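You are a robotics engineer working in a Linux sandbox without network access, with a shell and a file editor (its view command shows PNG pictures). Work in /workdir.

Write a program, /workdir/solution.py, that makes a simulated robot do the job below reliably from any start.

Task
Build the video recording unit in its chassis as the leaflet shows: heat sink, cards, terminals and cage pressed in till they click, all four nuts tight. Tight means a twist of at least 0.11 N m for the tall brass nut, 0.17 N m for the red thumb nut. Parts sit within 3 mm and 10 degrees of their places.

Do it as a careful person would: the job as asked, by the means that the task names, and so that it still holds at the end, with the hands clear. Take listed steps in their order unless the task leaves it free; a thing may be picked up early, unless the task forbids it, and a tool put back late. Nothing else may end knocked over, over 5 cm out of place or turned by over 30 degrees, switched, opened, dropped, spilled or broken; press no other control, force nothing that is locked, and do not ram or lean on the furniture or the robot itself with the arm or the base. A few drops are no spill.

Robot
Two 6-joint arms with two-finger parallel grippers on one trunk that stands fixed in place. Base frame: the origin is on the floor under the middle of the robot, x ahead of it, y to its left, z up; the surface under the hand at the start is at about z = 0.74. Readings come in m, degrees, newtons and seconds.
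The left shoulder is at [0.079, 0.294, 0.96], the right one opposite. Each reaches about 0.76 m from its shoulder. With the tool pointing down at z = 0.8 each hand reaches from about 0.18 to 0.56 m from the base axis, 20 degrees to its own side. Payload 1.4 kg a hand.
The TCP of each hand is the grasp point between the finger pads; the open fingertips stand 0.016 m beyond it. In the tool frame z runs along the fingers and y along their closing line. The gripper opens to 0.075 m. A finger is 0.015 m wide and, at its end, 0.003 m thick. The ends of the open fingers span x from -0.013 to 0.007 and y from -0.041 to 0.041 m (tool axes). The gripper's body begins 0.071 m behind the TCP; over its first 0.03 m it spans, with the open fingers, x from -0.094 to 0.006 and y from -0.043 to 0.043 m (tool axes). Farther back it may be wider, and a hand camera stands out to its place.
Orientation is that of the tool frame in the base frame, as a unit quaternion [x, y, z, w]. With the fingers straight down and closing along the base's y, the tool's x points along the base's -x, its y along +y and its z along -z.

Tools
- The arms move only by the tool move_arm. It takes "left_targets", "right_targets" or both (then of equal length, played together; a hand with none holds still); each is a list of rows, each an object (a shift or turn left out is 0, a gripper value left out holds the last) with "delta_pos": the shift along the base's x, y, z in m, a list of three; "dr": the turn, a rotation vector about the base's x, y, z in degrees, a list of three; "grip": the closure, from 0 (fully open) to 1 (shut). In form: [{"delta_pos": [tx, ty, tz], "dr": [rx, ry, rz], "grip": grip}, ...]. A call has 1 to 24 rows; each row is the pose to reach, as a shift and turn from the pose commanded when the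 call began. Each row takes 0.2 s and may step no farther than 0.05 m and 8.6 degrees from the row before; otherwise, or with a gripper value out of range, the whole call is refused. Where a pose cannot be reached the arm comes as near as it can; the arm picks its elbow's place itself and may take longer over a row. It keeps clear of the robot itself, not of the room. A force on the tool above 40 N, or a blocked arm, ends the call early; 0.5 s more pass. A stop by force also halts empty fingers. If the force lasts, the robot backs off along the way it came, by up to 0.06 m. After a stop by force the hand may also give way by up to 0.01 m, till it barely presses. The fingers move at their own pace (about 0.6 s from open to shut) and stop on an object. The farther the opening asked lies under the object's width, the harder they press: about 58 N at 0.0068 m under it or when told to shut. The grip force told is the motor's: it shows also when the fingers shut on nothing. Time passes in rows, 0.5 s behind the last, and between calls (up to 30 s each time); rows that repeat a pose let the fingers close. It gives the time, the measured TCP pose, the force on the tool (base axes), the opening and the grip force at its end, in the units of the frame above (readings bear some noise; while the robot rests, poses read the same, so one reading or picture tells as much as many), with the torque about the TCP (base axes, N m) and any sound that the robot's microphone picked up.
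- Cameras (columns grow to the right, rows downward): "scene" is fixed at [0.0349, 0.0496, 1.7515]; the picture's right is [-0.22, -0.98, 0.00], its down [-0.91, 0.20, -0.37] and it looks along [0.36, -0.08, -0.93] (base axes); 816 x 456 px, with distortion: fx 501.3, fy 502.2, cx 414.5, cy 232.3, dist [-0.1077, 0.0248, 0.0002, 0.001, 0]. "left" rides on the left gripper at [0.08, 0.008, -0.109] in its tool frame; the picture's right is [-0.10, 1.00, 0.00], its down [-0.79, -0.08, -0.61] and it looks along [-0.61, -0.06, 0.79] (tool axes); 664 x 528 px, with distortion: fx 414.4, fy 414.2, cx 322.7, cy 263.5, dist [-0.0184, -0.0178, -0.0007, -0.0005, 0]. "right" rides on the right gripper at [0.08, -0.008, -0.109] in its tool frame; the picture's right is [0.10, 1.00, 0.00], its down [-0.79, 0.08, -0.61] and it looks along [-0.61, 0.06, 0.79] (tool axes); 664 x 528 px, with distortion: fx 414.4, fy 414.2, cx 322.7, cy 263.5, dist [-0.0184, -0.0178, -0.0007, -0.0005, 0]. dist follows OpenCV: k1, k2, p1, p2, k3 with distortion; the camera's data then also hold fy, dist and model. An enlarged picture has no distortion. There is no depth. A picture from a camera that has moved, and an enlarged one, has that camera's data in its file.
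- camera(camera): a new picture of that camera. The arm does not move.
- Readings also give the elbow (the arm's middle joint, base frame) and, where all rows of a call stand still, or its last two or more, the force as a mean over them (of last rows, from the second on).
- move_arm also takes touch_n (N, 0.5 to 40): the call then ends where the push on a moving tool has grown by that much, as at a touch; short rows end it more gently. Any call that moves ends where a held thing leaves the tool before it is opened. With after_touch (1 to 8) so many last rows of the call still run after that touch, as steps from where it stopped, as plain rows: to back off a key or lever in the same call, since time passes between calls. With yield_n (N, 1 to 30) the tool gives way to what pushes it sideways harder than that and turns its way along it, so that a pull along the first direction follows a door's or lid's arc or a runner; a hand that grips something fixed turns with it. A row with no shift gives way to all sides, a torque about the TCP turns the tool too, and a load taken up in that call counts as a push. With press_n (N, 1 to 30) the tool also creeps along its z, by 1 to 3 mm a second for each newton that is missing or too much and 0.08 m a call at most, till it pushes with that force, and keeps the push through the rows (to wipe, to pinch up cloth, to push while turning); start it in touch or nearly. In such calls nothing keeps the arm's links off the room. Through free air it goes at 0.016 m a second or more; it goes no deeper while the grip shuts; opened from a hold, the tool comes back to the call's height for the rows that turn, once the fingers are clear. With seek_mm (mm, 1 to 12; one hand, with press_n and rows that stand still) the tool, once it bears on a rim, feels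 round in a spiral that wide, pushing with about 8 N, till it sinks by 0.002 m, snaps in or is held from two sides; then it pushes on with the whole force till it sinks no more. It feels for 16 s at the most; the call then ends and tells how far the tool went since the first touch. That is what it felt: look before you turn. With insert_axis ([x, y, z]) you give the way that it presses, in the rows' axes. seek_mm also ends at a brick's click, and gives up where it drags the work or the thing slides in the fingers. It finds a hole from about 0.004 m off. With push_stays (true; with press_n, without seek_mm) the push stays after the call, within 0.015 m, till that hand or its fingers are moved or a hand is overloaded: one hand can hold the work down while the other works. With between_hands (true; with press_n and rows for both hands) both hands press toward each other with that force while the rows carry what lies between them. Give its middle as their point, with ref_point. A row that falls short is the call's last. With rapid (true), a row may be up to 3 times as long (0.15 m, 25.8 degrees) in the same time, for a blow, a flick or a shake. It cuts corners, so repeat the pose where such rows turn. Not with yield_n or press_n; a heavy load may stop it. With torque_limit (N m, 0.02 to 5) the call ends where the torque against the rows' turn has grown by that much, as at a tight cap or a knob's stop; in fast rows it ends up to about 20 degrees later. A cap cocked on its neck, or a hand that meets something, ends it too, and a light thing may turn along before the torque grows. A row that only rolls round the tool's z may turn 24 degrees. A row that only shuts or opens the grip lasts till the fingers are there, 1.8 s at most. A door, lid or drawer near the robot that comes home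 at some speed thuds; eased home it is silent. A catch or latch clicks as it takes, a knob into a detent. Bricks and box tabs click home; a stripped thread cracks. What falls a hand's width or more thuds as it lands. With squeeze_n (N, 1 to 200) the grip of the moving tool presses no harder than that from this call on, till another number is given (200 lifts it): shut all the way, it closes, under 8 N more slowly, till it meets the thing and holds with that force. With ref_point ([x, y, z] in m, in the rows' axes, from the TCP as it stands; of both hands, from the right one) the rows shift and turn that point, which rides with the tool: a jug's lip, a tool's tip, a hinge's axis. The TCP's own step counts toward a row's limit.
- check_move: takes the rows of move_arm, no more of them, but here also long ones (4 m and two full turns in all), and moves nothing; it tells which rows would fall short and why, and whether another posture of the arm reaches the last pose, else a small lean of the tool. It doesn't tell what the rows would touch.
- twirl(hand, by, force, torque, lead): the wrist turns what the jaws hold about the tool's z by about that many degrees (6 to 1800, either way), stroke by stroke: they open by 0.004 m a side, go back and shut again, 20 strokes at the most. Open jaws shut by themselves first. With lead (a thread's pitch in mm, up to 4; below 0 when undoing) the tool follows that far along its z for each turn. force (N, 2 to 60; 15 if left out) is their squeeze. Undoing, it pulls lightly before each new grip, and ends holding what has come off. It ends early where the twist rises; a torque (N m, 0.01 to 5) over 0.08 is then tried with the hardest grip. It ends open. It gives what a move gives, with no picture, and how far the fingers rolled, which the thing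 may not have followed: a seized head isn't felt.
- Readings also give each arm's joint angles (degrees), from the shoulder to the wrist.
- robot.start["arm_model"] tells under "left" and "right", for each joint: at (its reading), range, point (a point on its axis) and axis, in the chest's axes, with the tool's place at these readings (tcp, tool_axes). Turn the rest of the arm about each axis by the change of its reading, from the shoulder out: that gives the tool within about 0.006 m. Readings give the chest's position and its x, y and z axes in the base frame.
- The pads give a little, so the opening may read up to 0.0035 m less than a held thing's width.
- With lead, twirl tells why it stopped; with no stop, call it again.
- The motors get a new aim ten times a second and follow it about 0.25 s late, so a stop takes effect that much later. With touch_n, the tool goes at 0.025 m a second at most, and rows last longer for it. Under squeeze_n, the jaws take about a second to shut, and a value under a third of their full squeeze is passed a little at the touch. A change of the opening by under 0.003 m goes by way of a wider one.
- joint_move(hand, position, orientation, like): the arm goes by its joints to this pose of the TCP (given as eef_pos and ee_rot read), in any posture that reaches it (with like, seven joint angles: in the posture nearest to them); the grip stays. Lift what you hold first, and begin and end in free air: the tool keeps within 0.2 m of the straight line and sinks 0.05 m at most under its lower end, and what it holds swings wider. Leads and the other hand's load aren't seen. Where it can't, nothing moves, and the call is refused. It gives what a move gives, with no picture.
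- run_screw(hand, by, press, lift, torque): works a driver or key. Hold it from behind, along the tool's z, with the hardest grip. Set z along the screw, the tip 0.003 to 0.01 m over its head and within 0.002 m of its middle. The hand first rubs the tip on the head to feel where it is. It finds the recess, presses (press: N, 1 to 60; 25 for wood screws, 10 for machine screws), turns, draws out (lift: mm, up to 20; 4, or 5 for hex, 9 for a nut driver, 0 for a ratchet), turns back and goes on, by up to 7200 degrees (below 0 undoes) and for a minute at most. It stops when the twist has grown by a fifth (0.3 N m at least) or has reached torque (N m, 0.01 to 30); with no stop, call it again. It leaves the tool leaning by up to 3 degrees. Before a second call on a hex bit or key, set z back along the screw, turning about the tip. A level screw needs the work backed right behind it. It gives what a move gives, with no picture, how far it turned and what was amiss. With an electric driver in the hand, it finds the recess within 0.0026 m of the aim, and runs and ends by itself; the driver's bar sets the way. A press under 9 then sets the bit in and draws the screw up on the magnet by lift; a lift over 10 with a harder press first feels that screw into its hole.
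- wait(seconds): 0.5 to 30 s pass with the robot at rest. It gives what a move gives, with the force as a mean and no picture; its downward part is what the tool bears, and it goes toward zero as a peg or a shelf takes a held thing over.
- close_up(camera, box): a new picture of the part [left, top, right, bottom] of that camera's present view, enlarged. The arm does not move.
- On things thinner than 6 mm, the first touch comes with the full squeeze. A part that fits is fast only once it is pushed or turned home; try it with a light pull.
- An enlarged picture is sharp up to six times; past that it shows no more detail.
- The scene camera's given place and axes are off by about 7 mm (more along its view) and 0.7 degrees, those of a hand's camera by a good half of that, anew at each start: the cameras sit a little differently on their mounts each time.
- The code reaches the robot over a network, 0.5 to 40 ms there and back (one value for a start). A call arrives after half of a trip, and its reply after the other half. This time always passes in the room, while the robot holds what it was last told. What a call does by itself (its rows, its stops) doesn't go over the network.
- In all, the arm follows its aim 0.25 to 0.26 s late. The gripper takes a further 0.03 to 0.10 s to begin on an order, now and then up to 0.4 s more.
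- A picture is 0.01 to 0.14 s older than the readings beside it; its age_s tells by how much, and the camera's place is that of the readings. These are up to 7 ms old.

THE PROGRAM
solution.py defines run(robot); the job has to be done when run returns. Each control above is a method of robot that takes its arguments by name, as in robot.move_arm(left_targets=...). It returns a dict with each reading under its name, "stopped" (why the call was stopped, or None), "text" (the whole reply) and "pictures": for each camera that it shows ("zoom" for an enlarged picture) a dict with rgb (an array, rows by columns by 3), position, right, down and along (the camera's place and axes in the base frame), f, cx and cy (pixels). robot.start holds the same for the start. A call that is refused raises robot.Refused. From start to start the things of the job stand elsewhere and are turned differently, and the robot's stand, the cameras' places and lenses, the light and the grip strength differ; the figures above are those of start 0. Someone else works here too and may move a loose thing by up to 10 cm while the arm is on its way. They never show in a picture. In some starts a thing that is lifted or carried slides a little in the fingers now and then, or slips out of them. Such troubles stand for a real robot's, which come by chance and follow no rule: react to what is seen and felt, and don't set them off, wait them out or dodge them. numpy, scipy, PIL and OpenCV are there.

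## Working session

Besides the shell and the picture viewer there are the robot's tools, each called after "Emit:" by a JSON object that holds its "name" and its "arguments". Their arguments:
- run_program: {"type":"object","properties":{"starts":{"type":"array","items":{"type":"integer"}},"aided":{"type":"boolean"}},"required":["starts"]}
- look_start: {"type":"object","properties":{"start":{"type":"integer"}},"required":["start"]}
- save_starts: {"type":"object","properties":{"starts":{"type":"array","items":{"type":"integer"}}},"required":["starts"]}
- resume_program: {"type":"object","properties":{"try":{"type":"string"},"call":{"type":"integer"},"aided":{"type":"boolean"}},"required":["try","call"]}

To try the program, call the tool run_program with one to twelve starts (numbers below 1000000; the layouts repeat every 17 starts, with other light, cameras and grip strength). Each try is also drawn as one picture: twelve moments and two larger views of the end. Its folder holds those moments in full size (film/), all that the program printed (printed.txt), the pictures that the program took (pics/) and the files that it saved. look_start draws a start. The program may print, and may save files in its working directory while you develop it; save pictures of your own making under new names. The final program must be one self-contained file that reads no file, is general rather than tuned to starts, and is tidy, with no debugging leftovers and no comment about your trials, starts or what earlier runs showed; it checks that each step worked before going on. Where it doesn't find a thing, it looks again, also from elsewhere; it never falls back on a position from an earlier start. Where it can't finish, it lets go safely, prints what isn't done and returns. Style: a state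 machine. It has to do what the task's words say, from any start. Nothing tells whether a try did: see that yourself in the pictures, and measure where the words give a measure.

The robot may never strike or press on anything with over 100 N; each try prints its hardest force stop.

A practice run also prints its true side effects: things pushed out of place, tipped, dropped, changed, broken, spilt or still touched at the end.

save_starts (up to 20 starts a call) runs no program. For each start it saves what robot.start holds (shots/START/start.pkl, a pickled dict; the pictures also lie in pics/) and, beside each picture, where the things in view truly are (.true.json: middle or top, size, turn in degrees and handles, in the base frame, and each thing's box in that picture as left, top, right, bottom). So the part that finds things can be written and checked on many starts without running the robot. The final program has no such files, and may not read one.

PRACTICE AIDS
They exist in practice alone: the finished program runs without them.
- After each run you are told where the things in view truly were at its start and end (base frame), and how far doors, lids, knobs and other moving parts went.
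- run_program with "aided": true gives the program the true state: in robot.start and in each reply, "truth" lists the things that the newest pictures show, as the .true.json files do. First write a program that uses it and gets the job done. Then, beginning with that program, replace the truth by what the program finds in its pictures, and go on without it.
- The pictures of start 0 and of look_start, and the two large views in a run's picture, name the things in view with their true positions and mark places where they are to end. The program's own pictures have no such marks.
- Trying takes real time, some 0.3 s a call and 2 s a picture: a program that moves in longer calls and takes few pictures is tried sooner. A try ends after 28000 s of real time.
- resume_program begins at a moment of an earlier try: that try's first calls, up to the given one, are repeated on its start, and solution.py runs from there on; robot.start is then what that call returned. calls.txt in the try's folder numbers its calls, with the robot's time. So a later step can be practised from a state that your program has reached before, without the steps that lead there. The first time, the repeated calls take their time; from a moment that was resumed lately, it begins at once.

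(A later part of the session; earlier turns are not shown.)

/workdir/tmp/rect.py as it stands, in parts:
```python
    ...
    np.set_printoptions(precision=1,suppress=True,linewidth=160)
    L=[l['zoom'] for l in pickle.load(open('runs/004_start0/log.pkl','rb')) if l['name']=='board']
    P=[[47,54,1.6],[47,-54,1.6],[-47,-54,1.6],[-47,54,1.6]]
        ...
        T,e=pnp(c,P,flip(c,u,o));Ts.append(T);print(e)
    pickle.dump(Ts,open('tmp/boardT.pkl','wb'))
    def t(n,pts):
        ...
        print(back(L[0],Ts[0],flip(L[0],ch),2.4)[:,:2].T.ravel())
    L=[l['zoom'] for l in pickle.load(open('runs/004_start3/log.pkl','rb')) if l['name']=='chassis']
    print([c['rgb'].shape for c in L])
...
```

View /workdir/tmp/a.png

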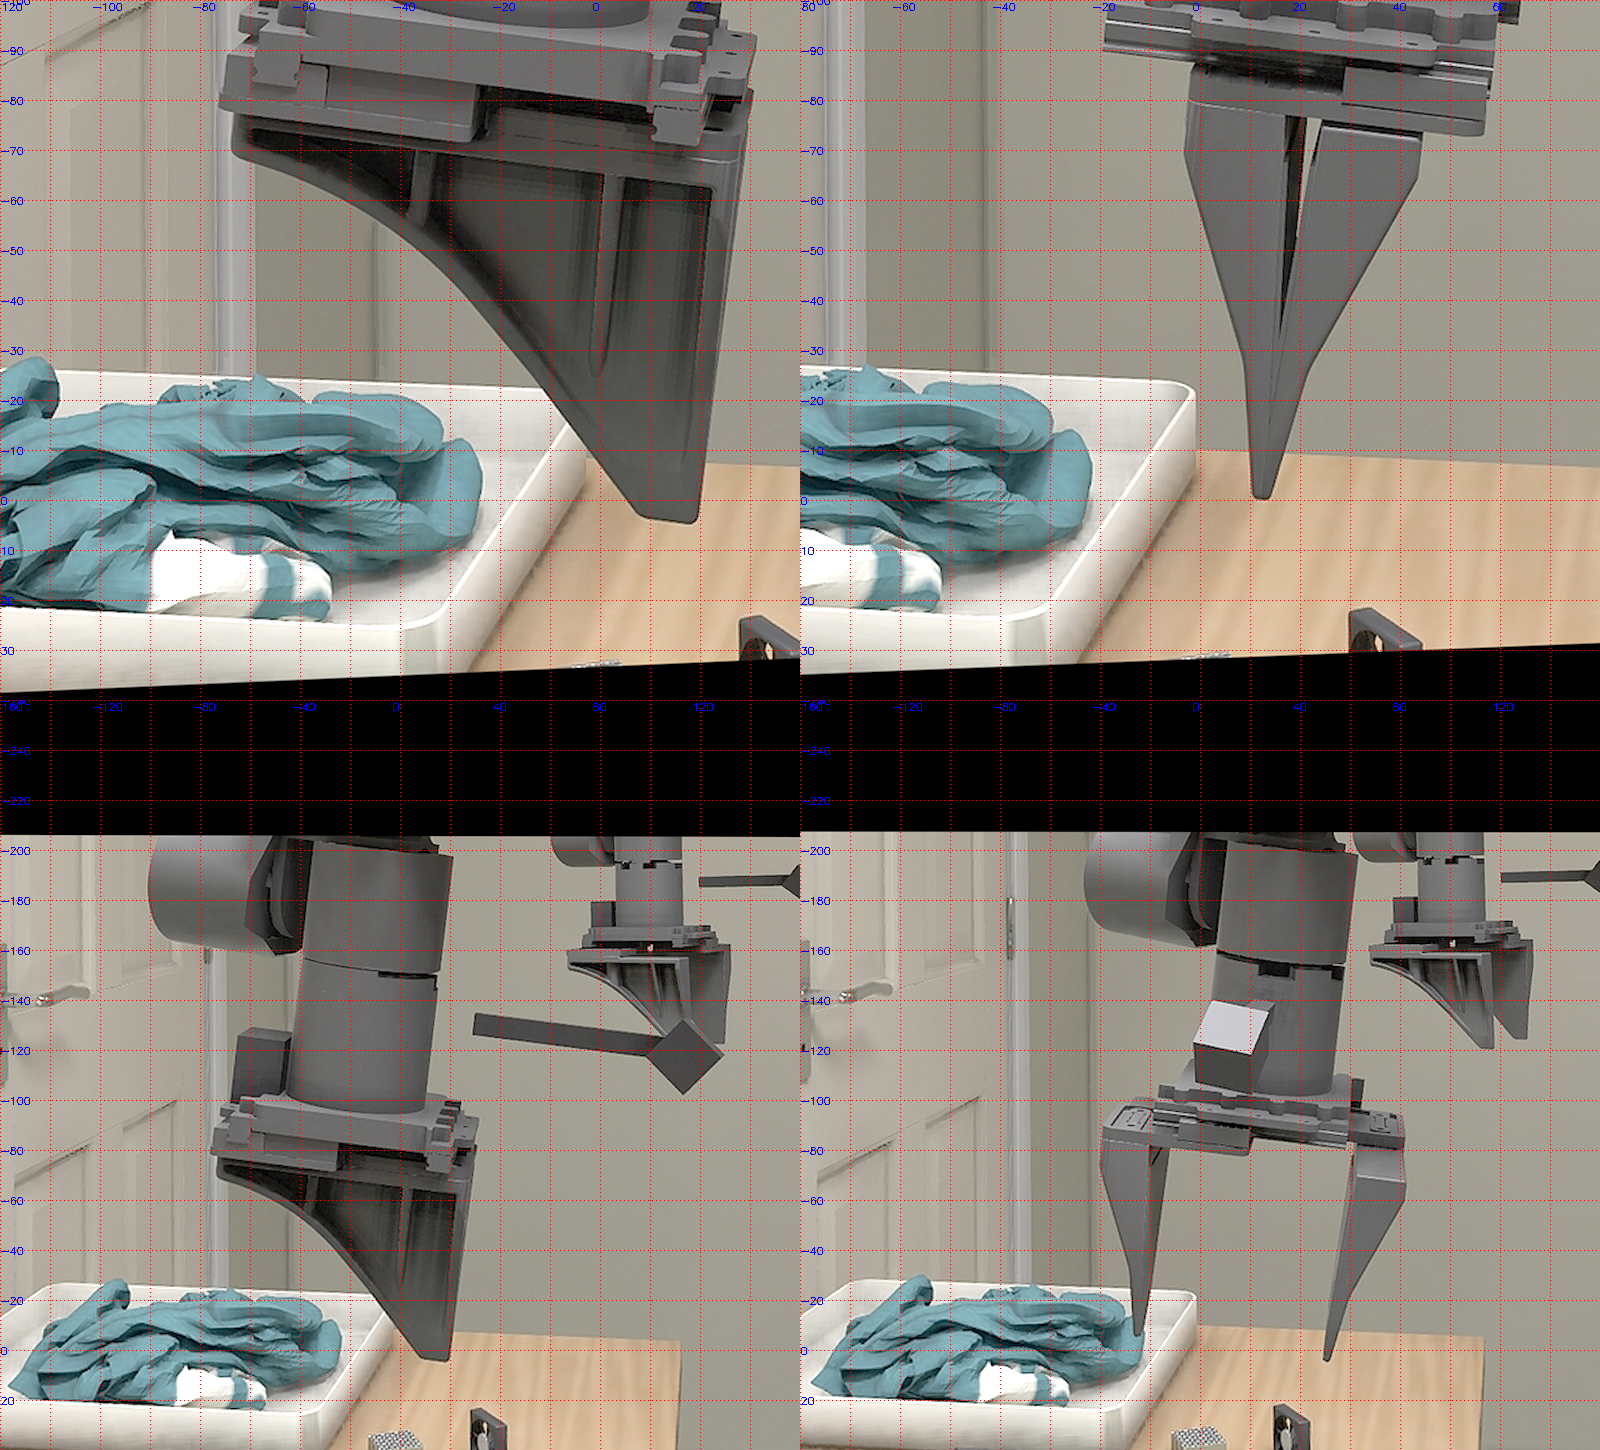

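View /workdir/tmp/b.png

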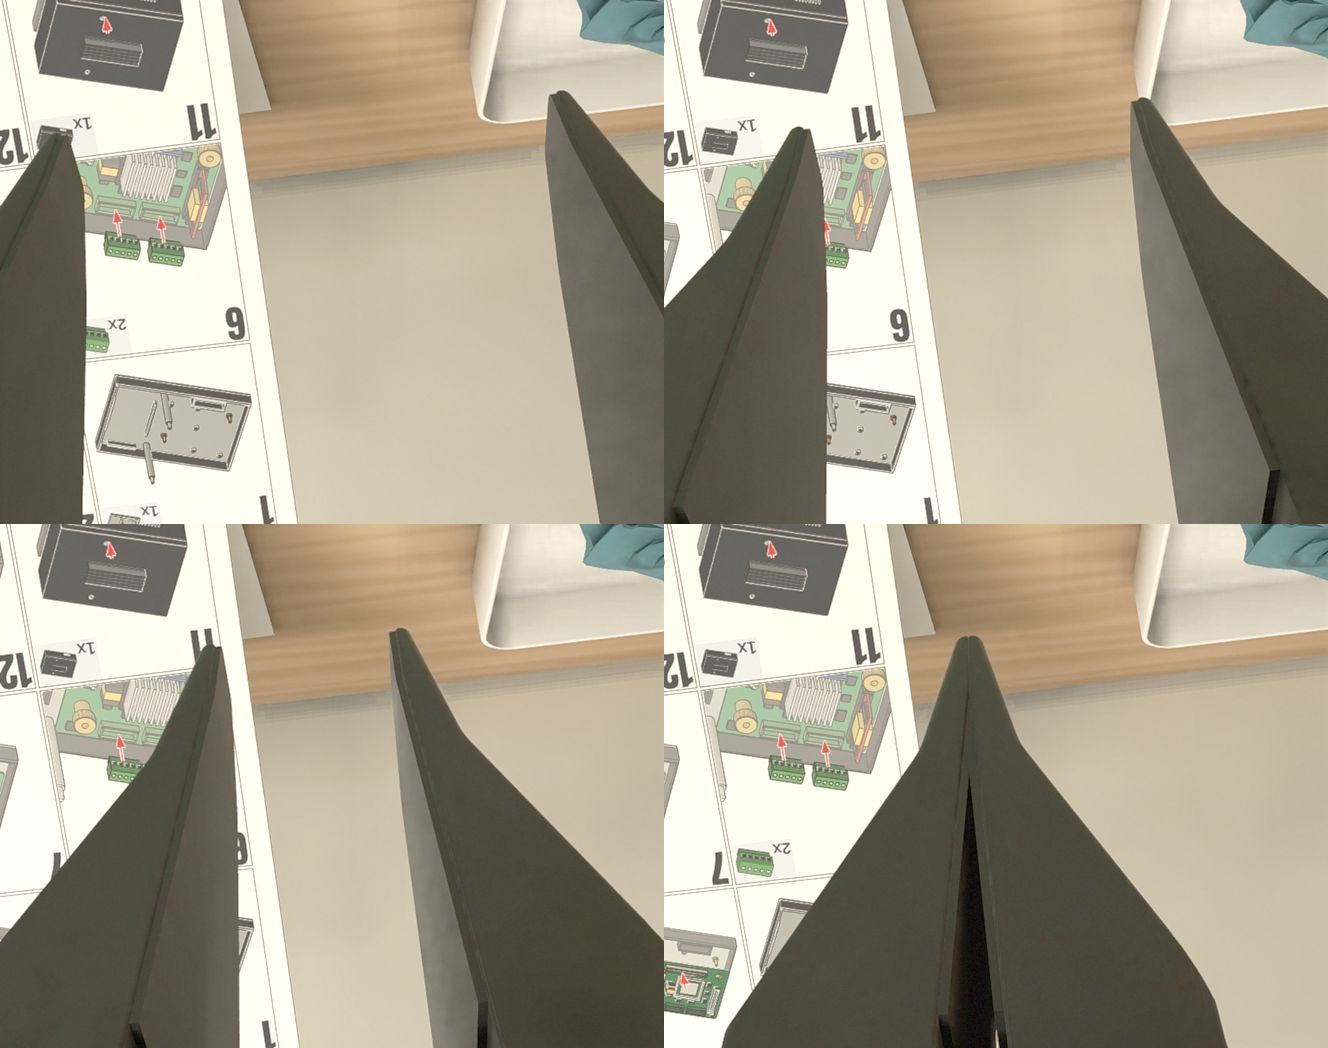

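```bash
cd /workdir
mkdir -p src; cat > src/a_geometry.py <<'EOF'
"""Builds the video recording unit with two soft arms and their hand cameras.

Lengths are in millimetres and angles in degrees. The world frame has its origin on the mat under the middle of
the chassis. Every part is modelled as it sits in the finished unit, with its origin in the middle of its foot.
"""
import itertools

import cv2
import numpy as np
from scipy.spatial import ConvexHull
from scipy.spatial.transform import Rotation

cv2.setNumThreads(1)

# ---------------------------------------------------------------------------------------------------- geometry

X, Y, Z = np.eye(3)


def unit(v):
    return np.asarray(v, float) / max(np.linalg.norm(v), 1e-12)


def spin(vector):
    """Rotation matrix of a rotation vector in degrees."""
    return cv2.Rodrigues(np.radians(np.asarray(vector, float)))[0]


def spin_of(R):
    """Rotation vector in degrees of a rotation matrix."""
    return Rotation.from_matrix(R[:3, :3]).as_rotvec(degrees=True)


def angle(a, b):
    return float(np.degrees(np.arccos(np.clip(unit(a) @ unit(b), -1, 1))))


def pose(p=(0, 0, 0), R=None):
    T = np.eye(4)
    T[:3, 3] = p
    if R is not None:
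        T[:3, :3] = R
    return T


def inv(T):
    return pose(-T[:3, :3].T @ T[:3, 3], T[:3, :3].T)


def apply(T, points):
    return np.asarray(points) @ T[:3, :3].T + T[:3, 3]


def shifted(T, d):
    return pose(T[:3, 3] + d, T[:3, :3])


def turned(T, vector, about):
    """The pose T after a turn by a world rotation vector about a world point."""
    R = spin(vector)
    return pose(about + R @ (T[:3, 3] - about), R @ T[:3, :3])


def blend(A, B, s, point=(0, 0, 0)):
    """The pose a share s of the way from A to B, with the given point of the body moving straight."""
    R = spin(s * spin_of(B[:3, :3] @ A[:3, :3].T)) @ A[:3, :3]
    return pose((1 - s) * apply(A, point) + s * apply(B, point) - R @ point, R)


def gap(A, B, point=(0, 0, 0)):
    """Distance of a body point and angle between two poses."""
    return (float(np.linalg.norm(apply(A, point) - apply(B, point))),
            float(np.linalg.norm(spin_of(A[:3, :3] @ B[:3, :3].T))))


def swing(a, b):
    """The smallest rotation vector that turns direction a into direction b."""
    axis = np.cross(a, b)
    if np.linalg.norm(axis) < 1e-9:
        axis = np.cross(a, X if abs(unit(a)[0]) < 0.9 else Y)
    return unit(axis) * angle(a, b)


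class Solid:
    """A convex piece of a model, with the lines on it that a camera may see."""

    def __init__(self, corners, colour, lines=(), barrel=None):
        self.corners = np.array(corners, float)
        self.colour = colour
        self.lines = [np.array(line, float) for line in lines]
        self.barrel = barrel
        planes = ConvexHull(self.corners).equations
        self.planes = planes[np.sort(np.unique(planes.round(5) + 0.0, axis=0, return_index=True)[1])]

    def depth(self, points):
        """Signed distance of points from the solid, negative inside."""
        return (points @ self.planes[:, :3].T + self.planes[:, 3]).max(-1)

    def ridges(self):
        """The straight edges of the hull."""
        on = np.abs(self.corners @ self.planes[:, :3].T + self.planes[:, 3]) < 1e-3
        return [self.corners[[i, j]] for i, j in itertools.combinations(range(len(on)), 2)
                if (on[i] & on[j]).sum() >= 2]


def box(x, y, z, colour, drawn=True):
    corners = np.array(list(itertools.product(x, y, z)), float)
    lines = [corners[[i, i + bit]] for i in range(8) for bit in (1, 2, 4) if not i & bit]
    return Solid(corners, colour, lines if drawn else ())


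def span(middle, length):
    return middle - length / 2, middle + length / 2


def ring(centre, radius, axis=2, count=32):
    a = np.linspace(0, 2 * np.pi, count + 1)
    return np.asarray(centre) + radius * np.roll(np.c_[0 * a, np.cos(a), np.sin(a)], axis, 1)


def barrel(foot, radius, length, colour, axis=2):
    ends = np.array([foot, foot + length * np.eye(3)[axis]], float)
    corners = np.vstack([ring(e, radius, axis, 12)[:-1] for e in ends])
    return Solid(corners, colour, [ring(e, radius, axis) for e in ends], (ends, radius))


def patch(x, y, z):
    """The outline of an upright or level rectangle; one of the three ranges is a single number."""
    corners = np.array(list(itertools.product(*map(np.atleast_1d, (x, y, z)))), float)
    return corners[[0, 1, 3, 2, 0]]


def frame(x, y, z, wall, colour):
    """Four walls round an opening; x and y are the outer ranges."""
    inner = y[0] + wall, y[1] - wall
    return [box(x, (y[0], inner[0]), z, colour), box(x, (inner[1], y[1]), z, colour),
            box((x[0], x[0] + wall), inner, z, colour), box((x[1] - wall, x[1]), inner, z, colour)]


def along(lines, step):
    """Evenly spaced points on polylines, with their tangents."""
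    points, tangents = [np.zeros((0, 3))], [np.zeros((0, 3))]
    for line in lines:
        d = np.diff(line, axis=0)
        length = np.linalg.norm(d, axis=1)
        run = np.r_[0, np.cumsum(length)]
        count = max(int(round(run[-1] / step)), 1 if len(line) == 2 else 8)
        s = (np.arange(count) + 0.5) / count * run[-1]
        k = np.searchsorted(run, s) - 1
        tangents.append(d[k] / length[k, None])
        points.append(line[k] + tangents[-1] * (s - run[k])[:, None])
    return np.vstack(points), np.vstack(tangents)


class Model:
    """A rigid thing made of convex solids, with marks (polylines) drawn on it."""

    def __init__(self, solids, marks=(), step=1.5):
        self.solids = solids
        self.step = step
        self.planes = np.vstack([s.planes for s in solids]).astype(np.float32)
        self.first = np.cumsum([0] + [len(s.planes) for s in solids])[:-1]
        self.corners = np.vstack([s.corners for s in solids])
        self.low, self.high = self.corners.min(0), self.corners.max(0)
        self.middle = (self.low + self.high) / 2
        self.radius = float(np.linalg.norm(self.corners - self.middle, axis=1).max())
        self.skin = np.vstack([self.corners, along([r for s in solids for r in s.ridges()], 4.0)[0]])
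        self.marks = marks
        self._edges = None

    def depths(self, points):
        points = np.asarray(points, np.float32)
        return np.maximum.reduceat(points @ self.planes[:, :3].T + self.planes[:, 3], self.first, axis=1)

    def depth(self, points):
        return self.depths(points).min(1)

    def edges(self):
        """Points and tangents on the creases, colour borders and marks."""
        if self._edges is None:
            p, t = along([line for s in self.solids for line in s.lines], self.step)
            u = np.cross(t, np.where(np.abs(t[:, 2:]) > 0.9, X, Z))
            u /= np.linalg.norm(u, axis=1, keepdims=True)
            v = np.cross(t, u)
            colours = np.unique([s.colour for s in self.solids], return_inverse=True)[1]
            around = []
            for a, b in ((1, 1), (1, -1), (-1, -1), (-1, 1)):
                d = self.depths(p + 0.45 * (a * u + b * v))
                around.append(np.where(d.min(1) < 0, colours[d.argmin(1)], -1))
            around = np.array(around)
            flush = ((around == np.roll(around, 1, 0)).sum(0) == 2) & ((around < 0).sum(0) == 2)
            keep = (around < 0).any(0) & ~flush
            keep &= self._first_of_its_place(p)
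            mp, mt = along(self.marks, self.step)
            self._edges = np.vstack([p[keep], mp]), np.vstack([t[keep], mt])
        return self._edges

    @staticmethod
    def _first_of_its_place(points):
        keep = np.zeros(len(points), bool)
        keep[np.unique(points.round(1) + 0.0, axis=0, return_index=True)[1]] = True
        return keep

    def outline(self, eye):
        """The edges, with the flanks of round solids as seen from the eye (model frame)."""
        lines = []
        for s in self.solids:
            if s.barrel:
                ends, radius = s.barrel
                side = radius * unit(np.cross(ends[1] - ends[0], eye - ends[0]))
                lines += [ends + side, ends - side]
        p, t = along(lines, self.step)
        return np.vstack([self.edges()[0], p]), np.vstack([self.edges()[1], t])

    def entry(self, eye, points, grow=0.0):
        """For each ray from the eye to a point and each solid: the share of the way at which it enters (or inf)."""
        start = (self.planes[:, :3] @ eye + self.planes[:, 3] - grow).astype(np.float32)
        rate = np.asarray(points - eye, np.float32) @ self.planes[:, :3].T
        with np.errstate(divide="ignore", invalid="ignore"):
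            cross = -start / rate
        enter = np.maximum.reduceat(np.where(rate < 0, cross, 0), self.first, axis=1)
        leave = np.minimum.reduceat(np.where(rate >= 0, cross, np.inf), self.first, axis=1)
        return np.where(enter < leave, enter, np.inf)

    def hides(self, eye, points, grow=-0.12):
        return self.entry(eye, points, grow).min(1) < 1
EOF
cat > src/c_vision.py <<'EOF'

# ------------------------------------------------------------------------------------------------------ vision


class View:
    """A pinhole picture. T is the pose of its camera in whatever frame the caller works in."""

    def __init__(self, picture, T=None):
        self.rgb = picture["rgb"]
        self.f, self.centre = picture["f"], np.array([picture["cx"], picture["cy"]])
        if "dist" in picture:
            given, wanted = (np.array([[self.f, 0, self.centre[0]], [0, fy, self.centre[1]], [0, 0, 1]])
                             for fy in (picture["fy"], self.f))
            maps = cv2.initUndistortRectifyMap(given, np.asarray(picture["dist"]), None, wanted,
                                               self.rgb.shape[1::-1], cv2.CV_32FC1)
            self.rgb = cv2.remap(self.rgb, *maps, cv2.INTER_CUBIC, borderMode=cv2.BORDER_REPLICATE)
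        self.size = np.array(self.rgb.shape[1::-1])
        self.told = pose(1000 * np.asarray(picture["position"]), Rotation.from_matrix(
            np.array([picture["right"], picture["down"], picture["along"]]).T).as_matrix())
        self.T = self.told if T is None else T
        self._tensors = {}

    def pixels(self, points):
        q = apply(inv(self.T), points)
        return self.centre + self.f * q[..., :2] / np.maximum(q[..., 2:], 1.0)

    def inside(self, pixels, margin=3):
        return ((pixels > margin) & (pixels < self.size - 1 - margin)).all(-1)

    def rays(self, pixels):
        d = (np.asarray(pixels, float) - self.centre) / self.f
        return np.concatenate([d, np.ones_like(d[..., :1])], -1) @ self.T[:3, :3].T

    def on_level(self, pixels, z):
        d = self.rays(pixels)
        return self.T[:3, 3] + d * (z - self.T[2, 3]) / np.minimum(d[..., 2:], -0.05)

    def tensor(self, level):
        """The colour structure tensor of the picture, halved so many times."""
        if level not in self._tensors:
            image = np.log(self.rgb.astype(np.float32) + 25)
            for _ in range(level):
                image = cv2.pyrDown(image)
            image = cv2.GaussianBlur(image, (0, 0), 0.8 if level == 0 else 0.4)
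            gx, gy = (cv2.Scharr(image, cv2.CV_32F, *d, scale=1 / 32) for d in ((1, 0), (0, 1)))
            self._tensors[level] = np.dstack([(a * b).mean(2) for a, b in ((gx, gx), (gx, gy), (gy, gy))])
        return self._tensors[level]

    def crossings(self, pixels, normals, reach):
        """Edges met along each normal within reach pixels: their offsets and their strengths (0 to 1)."""
        level = int(np.clip(np.log2(max(reach, 1) / 6), 0, 3))
        scale = 2 ** level
        steps = np.arange(-np.ceil(reach / scale) - 1, np.ceil(reach / scale) + 1.1, 0.7)
        grid = (pixels[:, None] / scale + steps[:, None] * normals[:, None]).astype(np.float32)
        J = cv2.remap(self.tensor(level), grid[..., 0], grid[..., 1], cv2.INTER_CUBIC)
        nx, ny = normals[:, :1], normals[:, 1:]
        across = np.maximum(J[..., 0] * nx * nx + 2 * J[..., 1] * nx * ny + J[..., 2] * ny * ny, 1e-10)
        share = np.clip(across / (np.abs(J[..., 0] + J[..., 2]) + 1e-9), 0, 1)
        g = np.log(across)
        before, here, after = g[:, :-2], g[:, 1:-1], g[:, 2:]
        strength = (across / (across + EDGE_CONTRAST ** 2) * share ** 4)[:, 1:-1]
        strength = np.where((here > before) & (here >= after), strength, 0)
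        offset = steps[1:-1] + 0.35 * np.clip((after - before) / np.maximum(2 * here - before - after, 1e-6), -1, 1)
        best = np.argsort(-strength, axis=1)[:, :5]
        return scale * np.take_along_axis(offset, best, 1), np.take_along_axis(strength, best, 1)


EDGE_CONTRAST = 0.02


def seen_edges(model, T, view, covers=(), most=600):
    """The model's edge points and tangents (model frame) that show in a view. covers: (model, pose) in front."""
    eye = apply(inv(T), view.T[:3, 3])
    p, t = model.outline(eye)
    sight = (p - eye) / np.linalg.norm(p - eye, axis=1, keepdims=True)
    keep = view.inside(view.pixels(apply(T, p))) & (np.abs((sight * t).sum(1)) < 0.97)
    keep &= apply(inv(view.T) @ T, p)[:, 2] > 20
    p, t = p[keep], t[keep]
    if len(p) > 3 * most:
        pick = np.random.default_rng(0).permutation(len(p))[:3 * most]
        p, t = p[pick], t[pick]
    for other, where in [(model, T), *covers]:
        if len(p):
            local = inv(where) @ T
            keep = ~other.hides(apply(local, eye), apply(local, p), -0.12 if other is model else other.halo)
            p, t = p[keep], t[keep]
    return p, t


def image_normals(view, points, tangents):
    here = view.pixels(points)
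    d = view.pixels(points + 0.1 * tangents) - here
    return here, d[:, ::-1] * (1, -1) / (np.linalg.norm(d, axis=1, keepdims=True) + 1e-12)


def pixel_rates(view, points, normals, about):
    """How far each point moves along its image normal for a shift (mm) and a turn (degrees) about a point."""
    q = apply(inv(view.T), points)
    g = view.f / q[:, 2:] * np.c_[normals, -(normals * q[:, :2]).sum(1) / q[:, 2]] @ view.T[:3, :3].T
    return np.c_[g, np.radians(np.cross(points - about, g))]


def nearest_crossing(offsets, strengths, now, sigma):
    """Soft choice among the edges met: the way still to go, and how much it counts."""
    w = strengths * np.exp(-0.5 * ((offsets - now[:, None]) / sigma) ** 2)
    total = w.sum(1)
    return (w * offsets).sum(1) / (total + 1e-9) - now, total / (total + 0.3)


def trust(shift, turn):
    """Information matrix of a pose known to so many mm and degrees (numbers or triples)."""
    return np.diag(1 / np.r_[np.broadcast_to(shift, 3), np.broadcast_to(turn, 3)].astype(float) ** 2)


class Fit:
    """A pose, the share of the model's edges found there, their number and the pose's information matrix."""

    def __init__(self, T, score=0.0, count=0, info=None):
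        self.T, self.score, self.count, self.info = T, score, count, info


def fit(model, views, T, prior, blurs=(2.0, 1.0, 0.5, 0.25), covers=(), about=None, anchor=None, most=600):
    """Pulls a model onto the edges in the views, from far (blurs, in mm) to near.

    prior is the information on the pose anchor (T if none), for shifts of and turns about the point about.
    """
    anchor = T if anchor is None else anchor
    local = model.middle if about is None else apply(inv(T), about)
    result = Fit(T, info=prior)
    for blur in blurs:
        groups = []
        for view in views:
            p, t = seen_edges(model, T, view, covers, most)
            if len(p) > 3:
                world = apply(T, p)
                pixels, normals = image_normals(view, world, t @ T[:3, :3].T)
                sigma = max(blur * view.f / np.median(apply(inv(view.T), world)[:, 2]), 0.7)
                groups.append((view, p, pixels, normals, sigma, view.crossings(pixels, normals, 3 * sigma)))
        if not groups:
            return Fit(T, info=prior)
        for _ in range(5):
            centre = apply(T, local)
            off = np.r_[centre - apply(anchor, local), spin_of(T[:3, :3] @ anchor[:3, :3].T)]
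            H, b, found = prior.copy(), -prior @ off, []
            for view, p, pixels, normals, sigma, (offsets, strengths) in groups:
                world = apply(T, p)
                now = ((view.pixels(world) - pixels) * normals).sum(1)
                way, weight = nearest_crossing(offsets, strengths, now, sigma)
                J = pixel_rates(view, world, normals, centre)
                w = weight / (1.5 * sigma) ** 2 * min(1.0, 150 / len(p))
                H += J.T @ (J * w[:, None])
                b += J.T @ (w * way)
                found.append((strengths * np.exp(-0.5 * ((offsets - now[:, None]) / (1.3 * sigma)) ** 2)).max(1))
            step = 1.3 * np.linalg.solve(H, b)
            T = shifted(turned(T, step[3:], centre), step[:3])
        found = np.concatenate(found)
        result = Fit(T, float(found.mean()), len(found), H)
    return result
EOF
cat > dev/dbg.py <<'EOF'
import numpy as np, cv2, pickle, glob, sys, types
from PIL import Image
np.set_printoptions(precision=2,suppress=True,linewidth=170)
def load(names=None):
    m=types.ModuleType('S'); sys.modules['S']=m
    for f in sorted(glob.glob('/workdir/src/*.py')):
        if names is None or f.split('/')[-1][0] in names: exec(compile(open(f).read(),f,'exec'),m.__dict__)
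    return m
def draw(S,view,items,covers=(),gamma=0.7,scale=1):
    im=np.clip((view.rgb/255)**gamma*270,0,255).astype('u1')
    if scale!=1: im=cv2.resize(im,None,fx=scale,fy=scale,interpolation=cv2.INTER_CUBIC)
    cols=[(255,0,255),(0,255,255),(255,255,0),(255,0,0),(0,0,255),(255,128,0)]
    for k,(m,T) in enumerate(items):
        p,t=S.seen_edges(m,T,view,[c for c in covers if c[0] is not m],5000)
        if not len(p): continue
        for u in (view.pixels(S.apply(T,p))+.5)*scale-.5:
            cv2.circle(im,(int(u[0]*16),int(u[1]*16)),10,cols[k%6],-1,cv2.LINE_AA,4)
    return im
def sheet(ims,path,cols=2,w=None):
    if w: ims=[cv2.resize(i,(w,int(i.shape[0]*w/i.shape[1])),interpolation=cv2.INTER_AREA) for i in ims]
    h=max(i.shape[0] for i in ims);w=max(i.shape[1] for i in ims)
    W=np.zeros((h*((len(ims)+cols-1)//cols),w*cols,3),'u1')
    for j,i in enumerate(ims): W[(j//cols)*h:(j//cols)*h+i.shape[0],(j%cols)*w:(j%cols)*w+i.shape[1]]=i
    Image.fromarray(W).save(path)
EOF
cat > dev/measure.py <<'EOF'
"""parametric fit of model dimensions to pictures"""
from dbg import *
S=load('ac'); S.Model.halo=1.0
globals().update({k:v for k,v in S.__dict__.items() if not k.startswith('_')})
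def param_fit(make,P,groups,Ts,blurs=(1.0,0.6,0.35,0.25,0.2),covers=None,fixed=(),sig=1.5):
    """make(P)->Model; groups: list of lists of views sharing one pose Ts[k]"""
    names=[n for n in P if n not in fixed]; P=dict(P); P0=dict(P); Ts=list(Ts)
    def lines(m): return [l for s in m.solids for l in s.lines]+[np.array(l) for l in m.marks]
    def segs(m): return np.vstack([np.stack([l[:-1],l[1:]],1) for l in lines(m)])
    for blur in blurs:
        m=make(P); A=segs(m); D=[]
        for n in names: D.append((segs(make({**P,n:P[n]+.01}))-A)/.01)
        D=np.array(D)
        data=[]
        for k,vs in enumerate(groups):
            for v in vs:
                p,t=seen_edges(m,Ts[k],v,covers[k] if covers else (),5000)
                if len(p)<4: continue
                d=A[:,1]-A[:,0]; s=np.clip(((p[:,None]-A[:,0])*d).sum(2)/(d*d).sum(1),0,1)
                dist=np.linalg.norm(A[:,0]+s[...,None]*d-p[:,None],axis=2); j=dist.argmin(1); s=s[np.arange(len(p)),j]
                dp=D[:,j,0]*(1-s)[:,None]+D[:,j,1]*s[:,None]
                w=apply(Ts[k],p); px,nr=image_normals(v,w,t@Ts[k][:3,:3].T)
                sg=max(blur*v.f/np.median(apply(inv(v.T),w)[:,2]),.7)
                data.append((k,v,p,dp,px,nr,sg,v.crossings(px,nr,3*sg)))
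        x=np.zeros(len(names)); N=len(names)+6*len(groups)
        for it in range(8):
            H=np.eye(N)*1e-3;b=np.zeros(N)
            H[:len(names),:len(names)]+=np.eye(len(names))/sig**2; b[:len(names)]-=(np.array([P[n]-P0[n] for n in names])+x)/sig**2
            for k,v,p,dp,px,nr,sg,(o,st) in data:
                w=apply(Ts[k],p+np.tensordot(x,dp,1)); now=((v.pixels(w)-px)*nr).sum(1)
                way,wt=nearest_crossing(o,st,now,sg); Jp=pixel_rates(v,w,nr,Ts[k][:3,3])
                J=np.zeros((len(p),N)); J[:,len(names)+6*k:len(names)+6*k+6]=Jp; J[:,:len(names)]=np.einsum('pni,ni->np',dp@Ts[k][:3,:3].T,Jp[:,:3])
                wt=wt/sg**2*.3; H+=J.T@(J*wt[:,None]); b+=J.T@(wt*way)
            st=np.linalg.solve(H,b)*1.3; x+=st[:len(names)]
            for k in range(len(groups)):
                q=st[len(names)+6*k:][:6]; Ts[k]=shifted(turned(Ts[k],q[3:],Ts[k][:3,3]),q[:3])
        for n,d in zip(names,x): P[n]+=d
    sd=np.sqrt(np.diag(np.linalg.inv(H)))
    print(', '.join(f'{n}={P[n]:.2f}'+('?' if e>.25 else '') for n,e in zip(names,sd)))
    return P,Ts
EOF
cat > tmp/m_board.py <<'EOF'
import sys; sys.path.insert(0,'dev')
from measure import *
L=[View(l['zoom'],np.eye(4)) for l in pickle.load(open('runs/004_start0/log.pkl','rb')) if l['name']=='board']
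Ts=pickle.load(open('tmp/boardT.pkl','rb'))
P=dict(t=1.6,hx1=20,hy1=-40,hx2=-34,hy2=40,hr=2.5,pr=5,cx=-4,cy=4,cl=24,cz=3,tx=-2.7,ty=-24,tl=17.5,tw=11.6,tz=14.6,tb=8.5)
so=dict(mem=(-38,-8.4,8,61,10,2.6,'w'),pow=(10,41.5,48,7.7,9.6,2.6,'k'),coin=(-16,-40,25,8.3,9.8,2.4,'k'),t1=(36.4,22,11,27.6,7.3,2,'g'),t2=(36.4,-10,11,27.6,7.3,2,'g'),hs=(-4,4,37.4,37.4,5.2,2.4,'k'))
for n,v in so.items():
    for k,x in zip(('x','y','lx','ly','z','w'),v): P[n+'_'+k]=x
ch=[(40.7,45.9,6,7),(39.3,-41.6,8.3,10.5),(21.9,12,5.7,11),(22,-6,6,8.7),(16.1,-21.9,5.6,7),(15.9,30,9.5,7),(0,29.9,5.7,7),(-16.2,30,8,7.4),(-28,0,4,19),(-38.1,-46.1,10,6.8)]
for i,v in enumerate(ch):
    for k,x in zip(('x','y','lx','ly'),v): P[f'c{i}{k}']=x
P['chz']=2.4
def make(P):
    t=P['t'];s=[box((-47,47),(-54,54),(0,t),'pcb'),box(span(P['cx'],P['cl']),span(P['cy'],P['cl']),(t,P['cz']),'s'),box(span(P['tx'],P['tl']),span(P['ty'],P['tw']),(t,P['tz']),'k')]
    for n,v in so.items(): s+=frame(span(P[n+'_x'],P[n+'_lx']),span(P[n+'_y'],P[n+'_ly']),(t,P[n+'_z']),P[n+'_w'],v[-1])
    m=[ring((P['hx%d'%i],P['hy%d'%i],t),P[r]) for i in (1,2) for r in ('hr','pr')]
    m+=[patch(span(P[f'c{i}x'],P[f'c{i}lx']),span(P[f'c{i}y'],P[f'c{i}ly']),P['chz']) for i in range(10)]
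    m+=[np.array([[x,P['ty']-P['tw']/2,P['tz']],[x,P['ty']+P['tw']/2,P['tz']]]) for x in span(P['tx'],P['tb'])]
    return Model(s,m,1.0)
P,Ts=param_fit(make,P,[[v] for v in L],Ts,blurs=(.5,.35,.25,.2))
m=make(P)
sheet([draw(S,v,[(m,T)],scale=1.6)[90:700,220:900] for v,T in list(zip(L,Ts))[::3]],'tmp/a.png')
EOF
time python3 tmp/m_board.py
```

```text
t=1.52, hx1=20.09, hy1=-40.06, hx2=-34.00, hy2=39.99, hr=2.59, pr=5.10, cx=-3.96, cy=3.96, cl=24.11, cz=2.45, tx=-2.98, ty=-23.94, tl=17.73, tw=12.05, tz=14.74, tb=7.47, mem_x=-38.03, mem_y=-8.03, mem_lx=8.44, mem_ly=60.43, mem_z=9.02, mem_w=2.80, pow_x=10.35, pow_y=41.65, pow_lx=48.70, pow_ly=7.00, pow_z=7.26, pow_w=1.58, coin_x=-15.99, coin_y=-40.09, coin_lx=25.93, coin_ly=8.80, coin_z=8.70, coin_w=2.45, t1_x=35.83, t1_y=22.02, t1_lx=10.45, t1_ly=26.70, t1_z=7.26, t1_w=1.84, t2_x=36.15, t2_y=-10.00, t2_lx=11.34, t2_ly=27.27, t2_z=7.46, t2_w=2.33, hs_x=-3.92, hs_y=4.01, hs_lx=38.12, hs_ly=38.05, hs_z=4.55, hs_w=2.51, c0x=41.08, c0y=45.98, c0lx=6.13, c0ly=5.84, c1x=39.03, c1y=-42.07, c1lx=8.22, c1ly=9.76, c2x=22.02, c2y=11.98, c2lx=6.21, c2ly=9.74, c3x=22.03, c3y=-6.03, c3lx=6.16, c3ly=7.73, c4x=16.04, c4y=-22.05, c4lx=6.04, c4ly=7.66, c5x=16.02, c5y=29.52, c5lx=10.12, c5ly=6.68, c6x=0.02, c6y=29.53, c6lx=6.13, c6ly=6.67, c7x=-15.98, c7y=29.54, c7lx=8.01, c7ly=6.67, c8x=-27.98, c8y=-0.47, c8lx=4.08, c8ly=18.72, c9x=-38.03, c9y=-46.04, c9lx=10.13, c9ly=5.79, chz=2.05
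real	0m34.484s
user	0m22.461s
sys	0m16.356s
```

View /workdir/tmp/a.png

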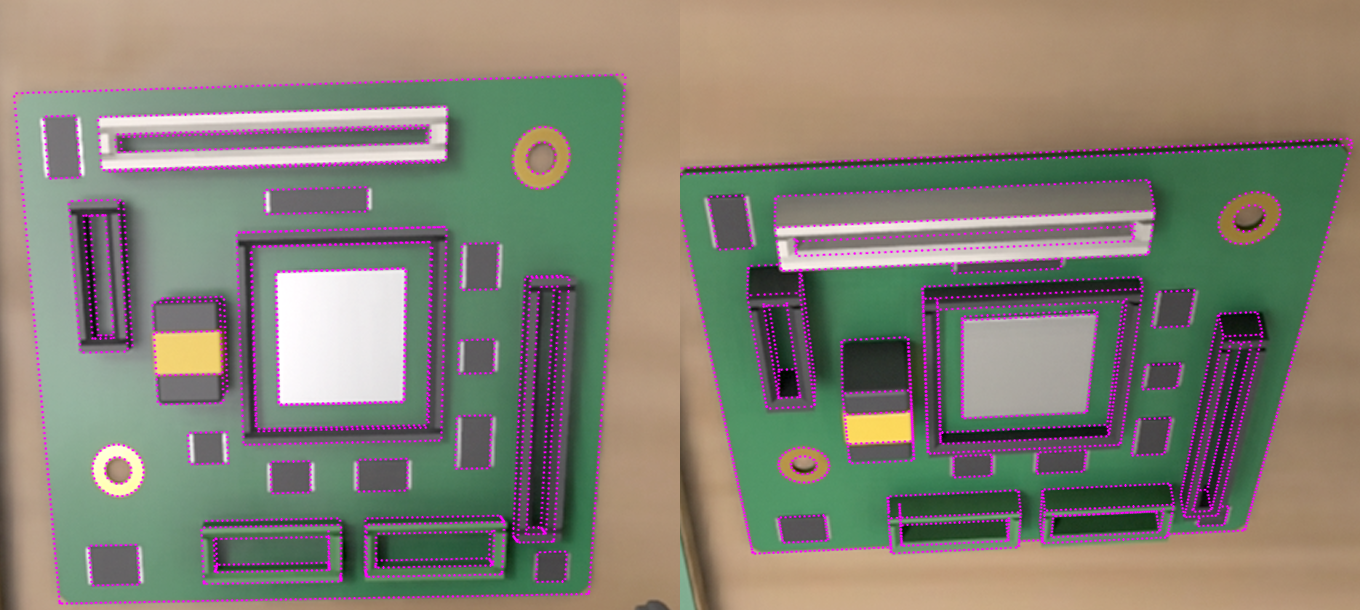

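```bash
cd /workdir; python3 - <<'EOF'
s=open('src/a_geometry.py').read()
old=s[s.index('def frame(x, y, z, wall, colour):'):s.index('def along(lines, step):')]
new='''def socket(middle, opening, z, wall, chamfer, colour):
    """Four walls round an opening whose mouth is chamfered."""
    section = [(0, z[0]), (wall, z[0]), (wall, z[1]), (chamfer, z[1]), (0, z[1] - chamfer)]
    solids = []
    for axis, sign in itertools.product((0, 1), (-1, 1)):
        def rail(out, height, extra):
            ends = np.tile([*middle, height], (2, 1)).astype(float)
            ends[:, axis] += sign * (opening[axis] / 2 + out)
            ends[:, 1 - axis] += span(0, opening[1 - axis] + 2 * extra)
            return ends

        lines = [rail(out, height, out) for out, height in section]
        lines += [np.array([lines[1][axis ^ (sign > 0)], lines[2][axis ^ (sign > 0)]])]
        solids.append(Solid(np.vstack([rail(*s, wall) for s in section]), colour, lines))
    return solids


'''
s=s.replace(old,new)
s=s.replace('''            keep = (around < 0).any(0) & ~flush
''','''            keep = (around < 0).any(0) & ~flush
''')
s=s.replace('''    def __init__(self, solids, marks=(), step=1.5):
        self.solids = solids
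        self.step = step
''','''    def __init__(self, solids, marks=(), step=1.5, halo=0.8):
        self.solids, self.step, self.halo = solids, step, halo
''')
open('src/a_geometry.py','w').write(s)
s=open('src/c_vision.py').read()
s=s.replace('''

EDGE_CONTRAST = 0.02
''','')
s=s.replace('''

class View:''','''
EDGE_CONTRAST = 0.02
DIRECTIONS = 8


class View:''')
s=s.replace("        self._tensors = {}\n","        self._tensors, self._planes = {}, {}\n")
s=s.replace('''    def crossings(self''','''    def edge_planes(self, level):
        """For each of some directions, how much more a pixel is an edge with that normal than its surroundings."""
        if level not in self._planes:
            J, planes = self.tensor(level), []
            for a in np.arange(DIRECTIONS) * np.pi / DIRECTIONS:
                across = J @ np.float32([np.cos(a) ** 2, np.sin(2 * a), np.sin(a) ** 2])
                strength = across / (across + (2 * EDGE_CONTRAST) ** 2) * (across / (J[..., 0] + J[..., 2] + 1e-9)) ** 3
                planes.append(strength - 0.5 * cv2.blur(strength, (9, 9)))
            self._planes[level] = np.array(planes)
        return self._planes[level]

    def crossings(self''')
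s+='''

def slide(model, view, poses, reach, cell, covers=(), most=250):
    """Slides each pose across the picture by up to reach mm, in steps of about cell mm: [(score, pose)], best first."""
    depth = apply(inv(view.T) @ poses[0], model.middle)[2]
    level = int(np.clip(np.round(np.log2(cell * view.f / depth)), 0, 4))
    scale = 2 ** level
    r = int(np.ceil(reach * view.f / depth / scale))
    planes = np.pad(view.edge_planes(level), ((0, 0), (r + 1, r + 1), (r + 1, r + 1)))
    windows = np.lib.stride_tricks.sliding_window_view(planes, (2 * r + 1, 2 * r + 1), (1, 2))
    results = []
    for T in poses:
        p, t = seen_edges(model, T, view, covers, most)
        if len(p) < 12:
            continue
        pixels, normals = image_normals(view, apply(T, p), t @ T[:3, :3].T)
        direction = np.round(np.arctan2(normals[:, 1], normals[:, 0]) / np.pi * DIRECTIONS).astype(int) % DIRECTIONS
        u, v = np.round(pixels / scale).astype(int).T + 1
        weight = np.bincount(direction)[direction] ** -0.4
        scores = np.tensordot((weight / weight.sum()).astype(np.float32), windows[direction, v, u], 1)
        dv, du = np.unravel_index(scores.argmax(), scores.shape)
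        way = view.T[:3, :3] @ [du - r, dv - r, 0] * scale * np.median(apply(inv(view.T) @ T, p)[:, 2]) / view.f
        results.append((float(scores.max()), shifted(T, way)))
    return sorted(results, key=lambda item: -item[0])
'''
open('src/c_vision.py','w').write(s)
EOF
sed -i 's/; S.Model.halo=1.0//' dev/measure.py
cat > tmp/m_parts.py <<'EOF'
import sys; sys.path.insert(0,'dev')
from measure import *
A=pickle.load(open('runs/004_start0/log.pkl','rb'));B=pickle.load(open('runs/004_start3/log.pkl','rb'))
def c(n,l): return span(n,l)
def go(log,name,make,P,T0,fixed=(),blurs=(.6,.4,.25,.2),reach=22,cell=.8):
    L=[View(l['zoom']) for l in log if l['name']==name]
    m=make(P);Ts=[]
    for v in L:
        hs=[turned(T0,(a,b,cc),T0[:3,3]) for a in (-3,0,3) for b in (-3,0,3) for cc in (-4,0,4)]
        r=[fit(m,[v],T,trust(5,3),blurs=(1,.6,.4)) for s,T in slide(m,v,hs,reach,cell)[:4]]
        r=max(r,key=lambda f:f.score);Ts.append(r.T);print('%.2f'%r.score,end=' ')
    P,Ts=param_fit(make,P,[[v] for v in L],Ts,blurs=blurs,fixed=fixed)
    m=make(P)
    return [draw(S,v,[(m,T)]) for v,T in zip(L,Ts)]
def power(P):
    s=[box(c(0,P['L']),c(0,P['t']),(0,P['H']),'r'),box(c(0,P['bl']),c(0,P['bt']),(P['b0'],P['b1']),'y')]
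    s+=[box(c(x*P['cx'],P['cl']),c(0,P['ct']),(P['c0'],P['c1']),'k') for x in (-1,1)]
    return Model(s,[],.7)
def term(P):
    s=[box(c(0,P['w']),c(0,P['L']),(P['f'],P['H']),'g'),box(c(0,P['fw']),c(0,P['fl']),(0,P['f']),'g')]
    m=[ring((P['sx'],k*P['p'],P['H']+.1),P['r'],2,16) for k in range(-2,3)]+[patch(-P['w']/2-.05,c(k*P['p'],P['hw']),(P['h0'],P['h1'])) for k in range(-2,3)]
    return Model(s,m,.5)
def sink(P):
    s=[box(c(0,32),c(0,32),(0,P['b']),'s')]+[box(c(0,32),c((k-3.5)*P['p'],P['t']),(P['b'],P['H']),'s') for k in range(8)]
    return Model(s,[],1)
def fan(P):
    s=[box(c(0,P['t']),c(0,40),(0,40),'k')]
    return Model(s,[ring((-P['t']/2,0,20),P['r'],0),ring((-P['t']/2-P['hz'],0,20),P['hr'],0)],1)
def brass(P):
    return Model([barrel(np.zeros(3),P['r'],P['h'],'b'),barrel(np.array([0,0,P['h']]),P['R'],P['H']-P['h'],'b')],[ring((0,0,P['H']),P['hole'])],.5)
def red(P):
    return Model([barrel(np.zeros(3),P['R'],P['H'],'b')],[ring((0,0,P['H']),P['hole'])],.5)
def cage(P):
    s=[box(c(0,P['L']),c(0,P['W']),(0,P['b']),'t'),box(c(0,P['fl']),c(0,P['ft']),(P['b'],P['fh']),'t')]
    for y in (-1,1): s+=socket((0,y*P['y']),(P['ol'],P['ow']),(P['b'],P['h']),P['w'],P['ch'],'t')
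    return Model(s,[],1.5)
def mem(P):
    s=[box(c(0,P['t']),c(0,54),(0,P['H']),'b')]+[box(c(0,P['ct']),c((k-1.5)*P['p'],P['cl']),(P['c0'],P['c1']),'k') for k in range(4)]
    return Model(s+socket((0,0),(P['ow'],P['ol']),(0,P['h']),P['w'],P['ch'],'w'),[],1)
def filt(P):
    s=[box(c(0,P['t']),c(0,40),(0,P['H']),'b')]
    return Model(s+socket((0,0),(P['ow'],P['ol']),(0,P['h']),P['w'],P['ch'],'w'),[patch(x*P['t']/2,c(0,P['ml']),(3,P['m1'])) for x in (-1,1)],1)
def coin(P):
    return Model([barrel(np.array([0,-P['t']/2,10]),10,P['t'],'s',1)]+socket((0,0),(P['ol'],P['ow']),(0,P['h']),P['w'],P['ch'],'w'),[],.7)
def disk(P):
    s=[box(c(0,100),c(0,15),(0,70),'b')]
    return Model(s+socket((0,0),(P['ol'],P['ow']),(0,P['h']),P['w'],P['ch'],'w'),[patch(c(0,P['ml']),y*7.5,(P['m0'],P['m1'])) for y in (-1,1)],1.5)
def lid(P):
    s=[box(c(0,P['W']),c(0,P['L']),(0,P['H']),'k'),box(c(0,P['rw']),c(P['ry'],P['rl']),(P['H'],P['H']+P['rb']),'s')]
    s+=[box(c((k-2)*P['p'],P['t']),c(P['ry'],P['rl']),(P['H']+P['rb'],P['top']),'s') for k in range(5)]
    return Model(s,[ring((x*P['hx'],P['hy'],P['H']),P['hr']) for x in (-1,1)],2)
Rz=lambda a:spin(a*Z)
ims=[]
w=sys.argv[1:]
if 'power' in w: ims+=go(A,'power',power,dict(L=42,t=2,H=32,bl=16,bt=10,b0=9,b1=29,cx=15,cl=6,ct=4.5,c0=11,c1=28),pose((284,157,740),Rz(120)),fixed=['L'])
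if 'term' in w: ims+=go(A,'term',term,dict(w=10,L=24,f=7,H=19,fw=6,fl=22,sx=0,p=4.4,r=1.5,hw=2.6,h0=9,h1=13),pose((355,181,750),Rz(-61)),fixed=['L'])
if 'sink' in w: ims+=go(A,'sink',sink,dict(b=4,p=4.35,t=1.5,H=19),pose((606,131,750),Rz(-86)))
if 'fan' in w: ims+=go(A,'fan',fan,dict(t=10,r=18,hr=7.5,hz=0.1),pose((278,-129,745),Rz(84)@spin(90*Y))@pose((0,0,-20)))
if 'brass' in w: ims+=go(A,'brass',brass,dict(r=5.5,h=12,R=8,H=22,hole=2.2),pose((369,-37,750)),fixed=['R'])
if 'red' in w: ims+=go(A,'red',red,dict(R=12,H=14,hole=2.8),pose((314,-327,750)),fixed=['R'])
if 'cage' in w: ims+=go(B,'cage',cage,dict(L=108,W=54,b=2,fl=50,ft=4,fh=40,y=16,ol=101,ow=16,h=22,w=2.8,ch=1.5),pose((300,15,750)),fixed=['L'],blurs=(1.2,.8,.6,.4,.3),reach=30,cell=1.5)
if 'mem' in w: ims+=go(B,'mem',mem,dict(t=2,H=28,ct=4,p=12.5,cl=10,c0=11,c1=24,ow=3,ol=55,h=10,w=4,ch=1.2),pose((385,255,750)),reach=30)
if 'filter' in w: ims+=go(B,'filter',filt,dict(t=3,H=56,ow=4,ol=41,h=16,w=4,ch=1.2,ml=34,m1=42),pose((265,105,750)),reach=30,blurs=(1.2,.8,.5,.3))
if 'coin' in w: ims+=go(B,'coin',coin,dict(t=3.2,ow=4.2,ol=21,h=10,w=4,ch=1.2),pose((289.5,165,750)),reach=30)
if 'disk' in w: ims+=go(B,'disk',disk,dict(ow=16,ol=101,h=10,w=4,ch=1.2,ml=80,m0=12,m1=64),pose((300,-70,750)),reach=30,cell=1.5,blurs=(1.5,1,.6,.4))
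if 'lid' in w: ims+=go(B,'lid',lid,dict(W=137,L=197,H=70,rw=22,ry=0,rl=80,rb=3,p=5,t=2,top=83,hx=53,hy=-25,hr=3.3),pose((468,-138,750)),fixed=['L'],reach=30,cell=2,blurs=(2,1.4,1,.6,.4))
sheet(ims,'tmp/a.png',4,w=450)
EOF
export OMP_NUM_THREADS=1 OPENBLAS_NUM_THREADS=1; time python3 tmp/m_parts.py power term sink fan brass red
```

```text
0.84 0.85 0.82 0.85 t=2.07, H=31.65?, bl=16.02, bt=9.97, b0=10.53, b1=28.56?, cx=15.04, cl=5.94, ct=4.66, c0=10.62, c1=28.54?
0.86 0.76 0.83 0.85 w=9.80, f=6.27, H=18.55, fw=6.16, fl=22.38, sx=0.12, p=4.58, r=1.51, hw=2.81, h0=6.36, h1=12.52
0.78 0.88 0.78 0.79 b=4.22, p=4.30, t=1.97, H=18.26
0.77 0.69 0.71 0.70 t=9.94, r=19.04, hr=7.50?, hz=0.10?
0.87 0.80 0.83 0.80 r=5.65, h=12.76, H=21.93, hole=2.47
0.90 0.80 0.79 0.80 H=11.71, hole=2.92
real	0m18.854s
user	0m10.531s
sys	0m7.724s
```

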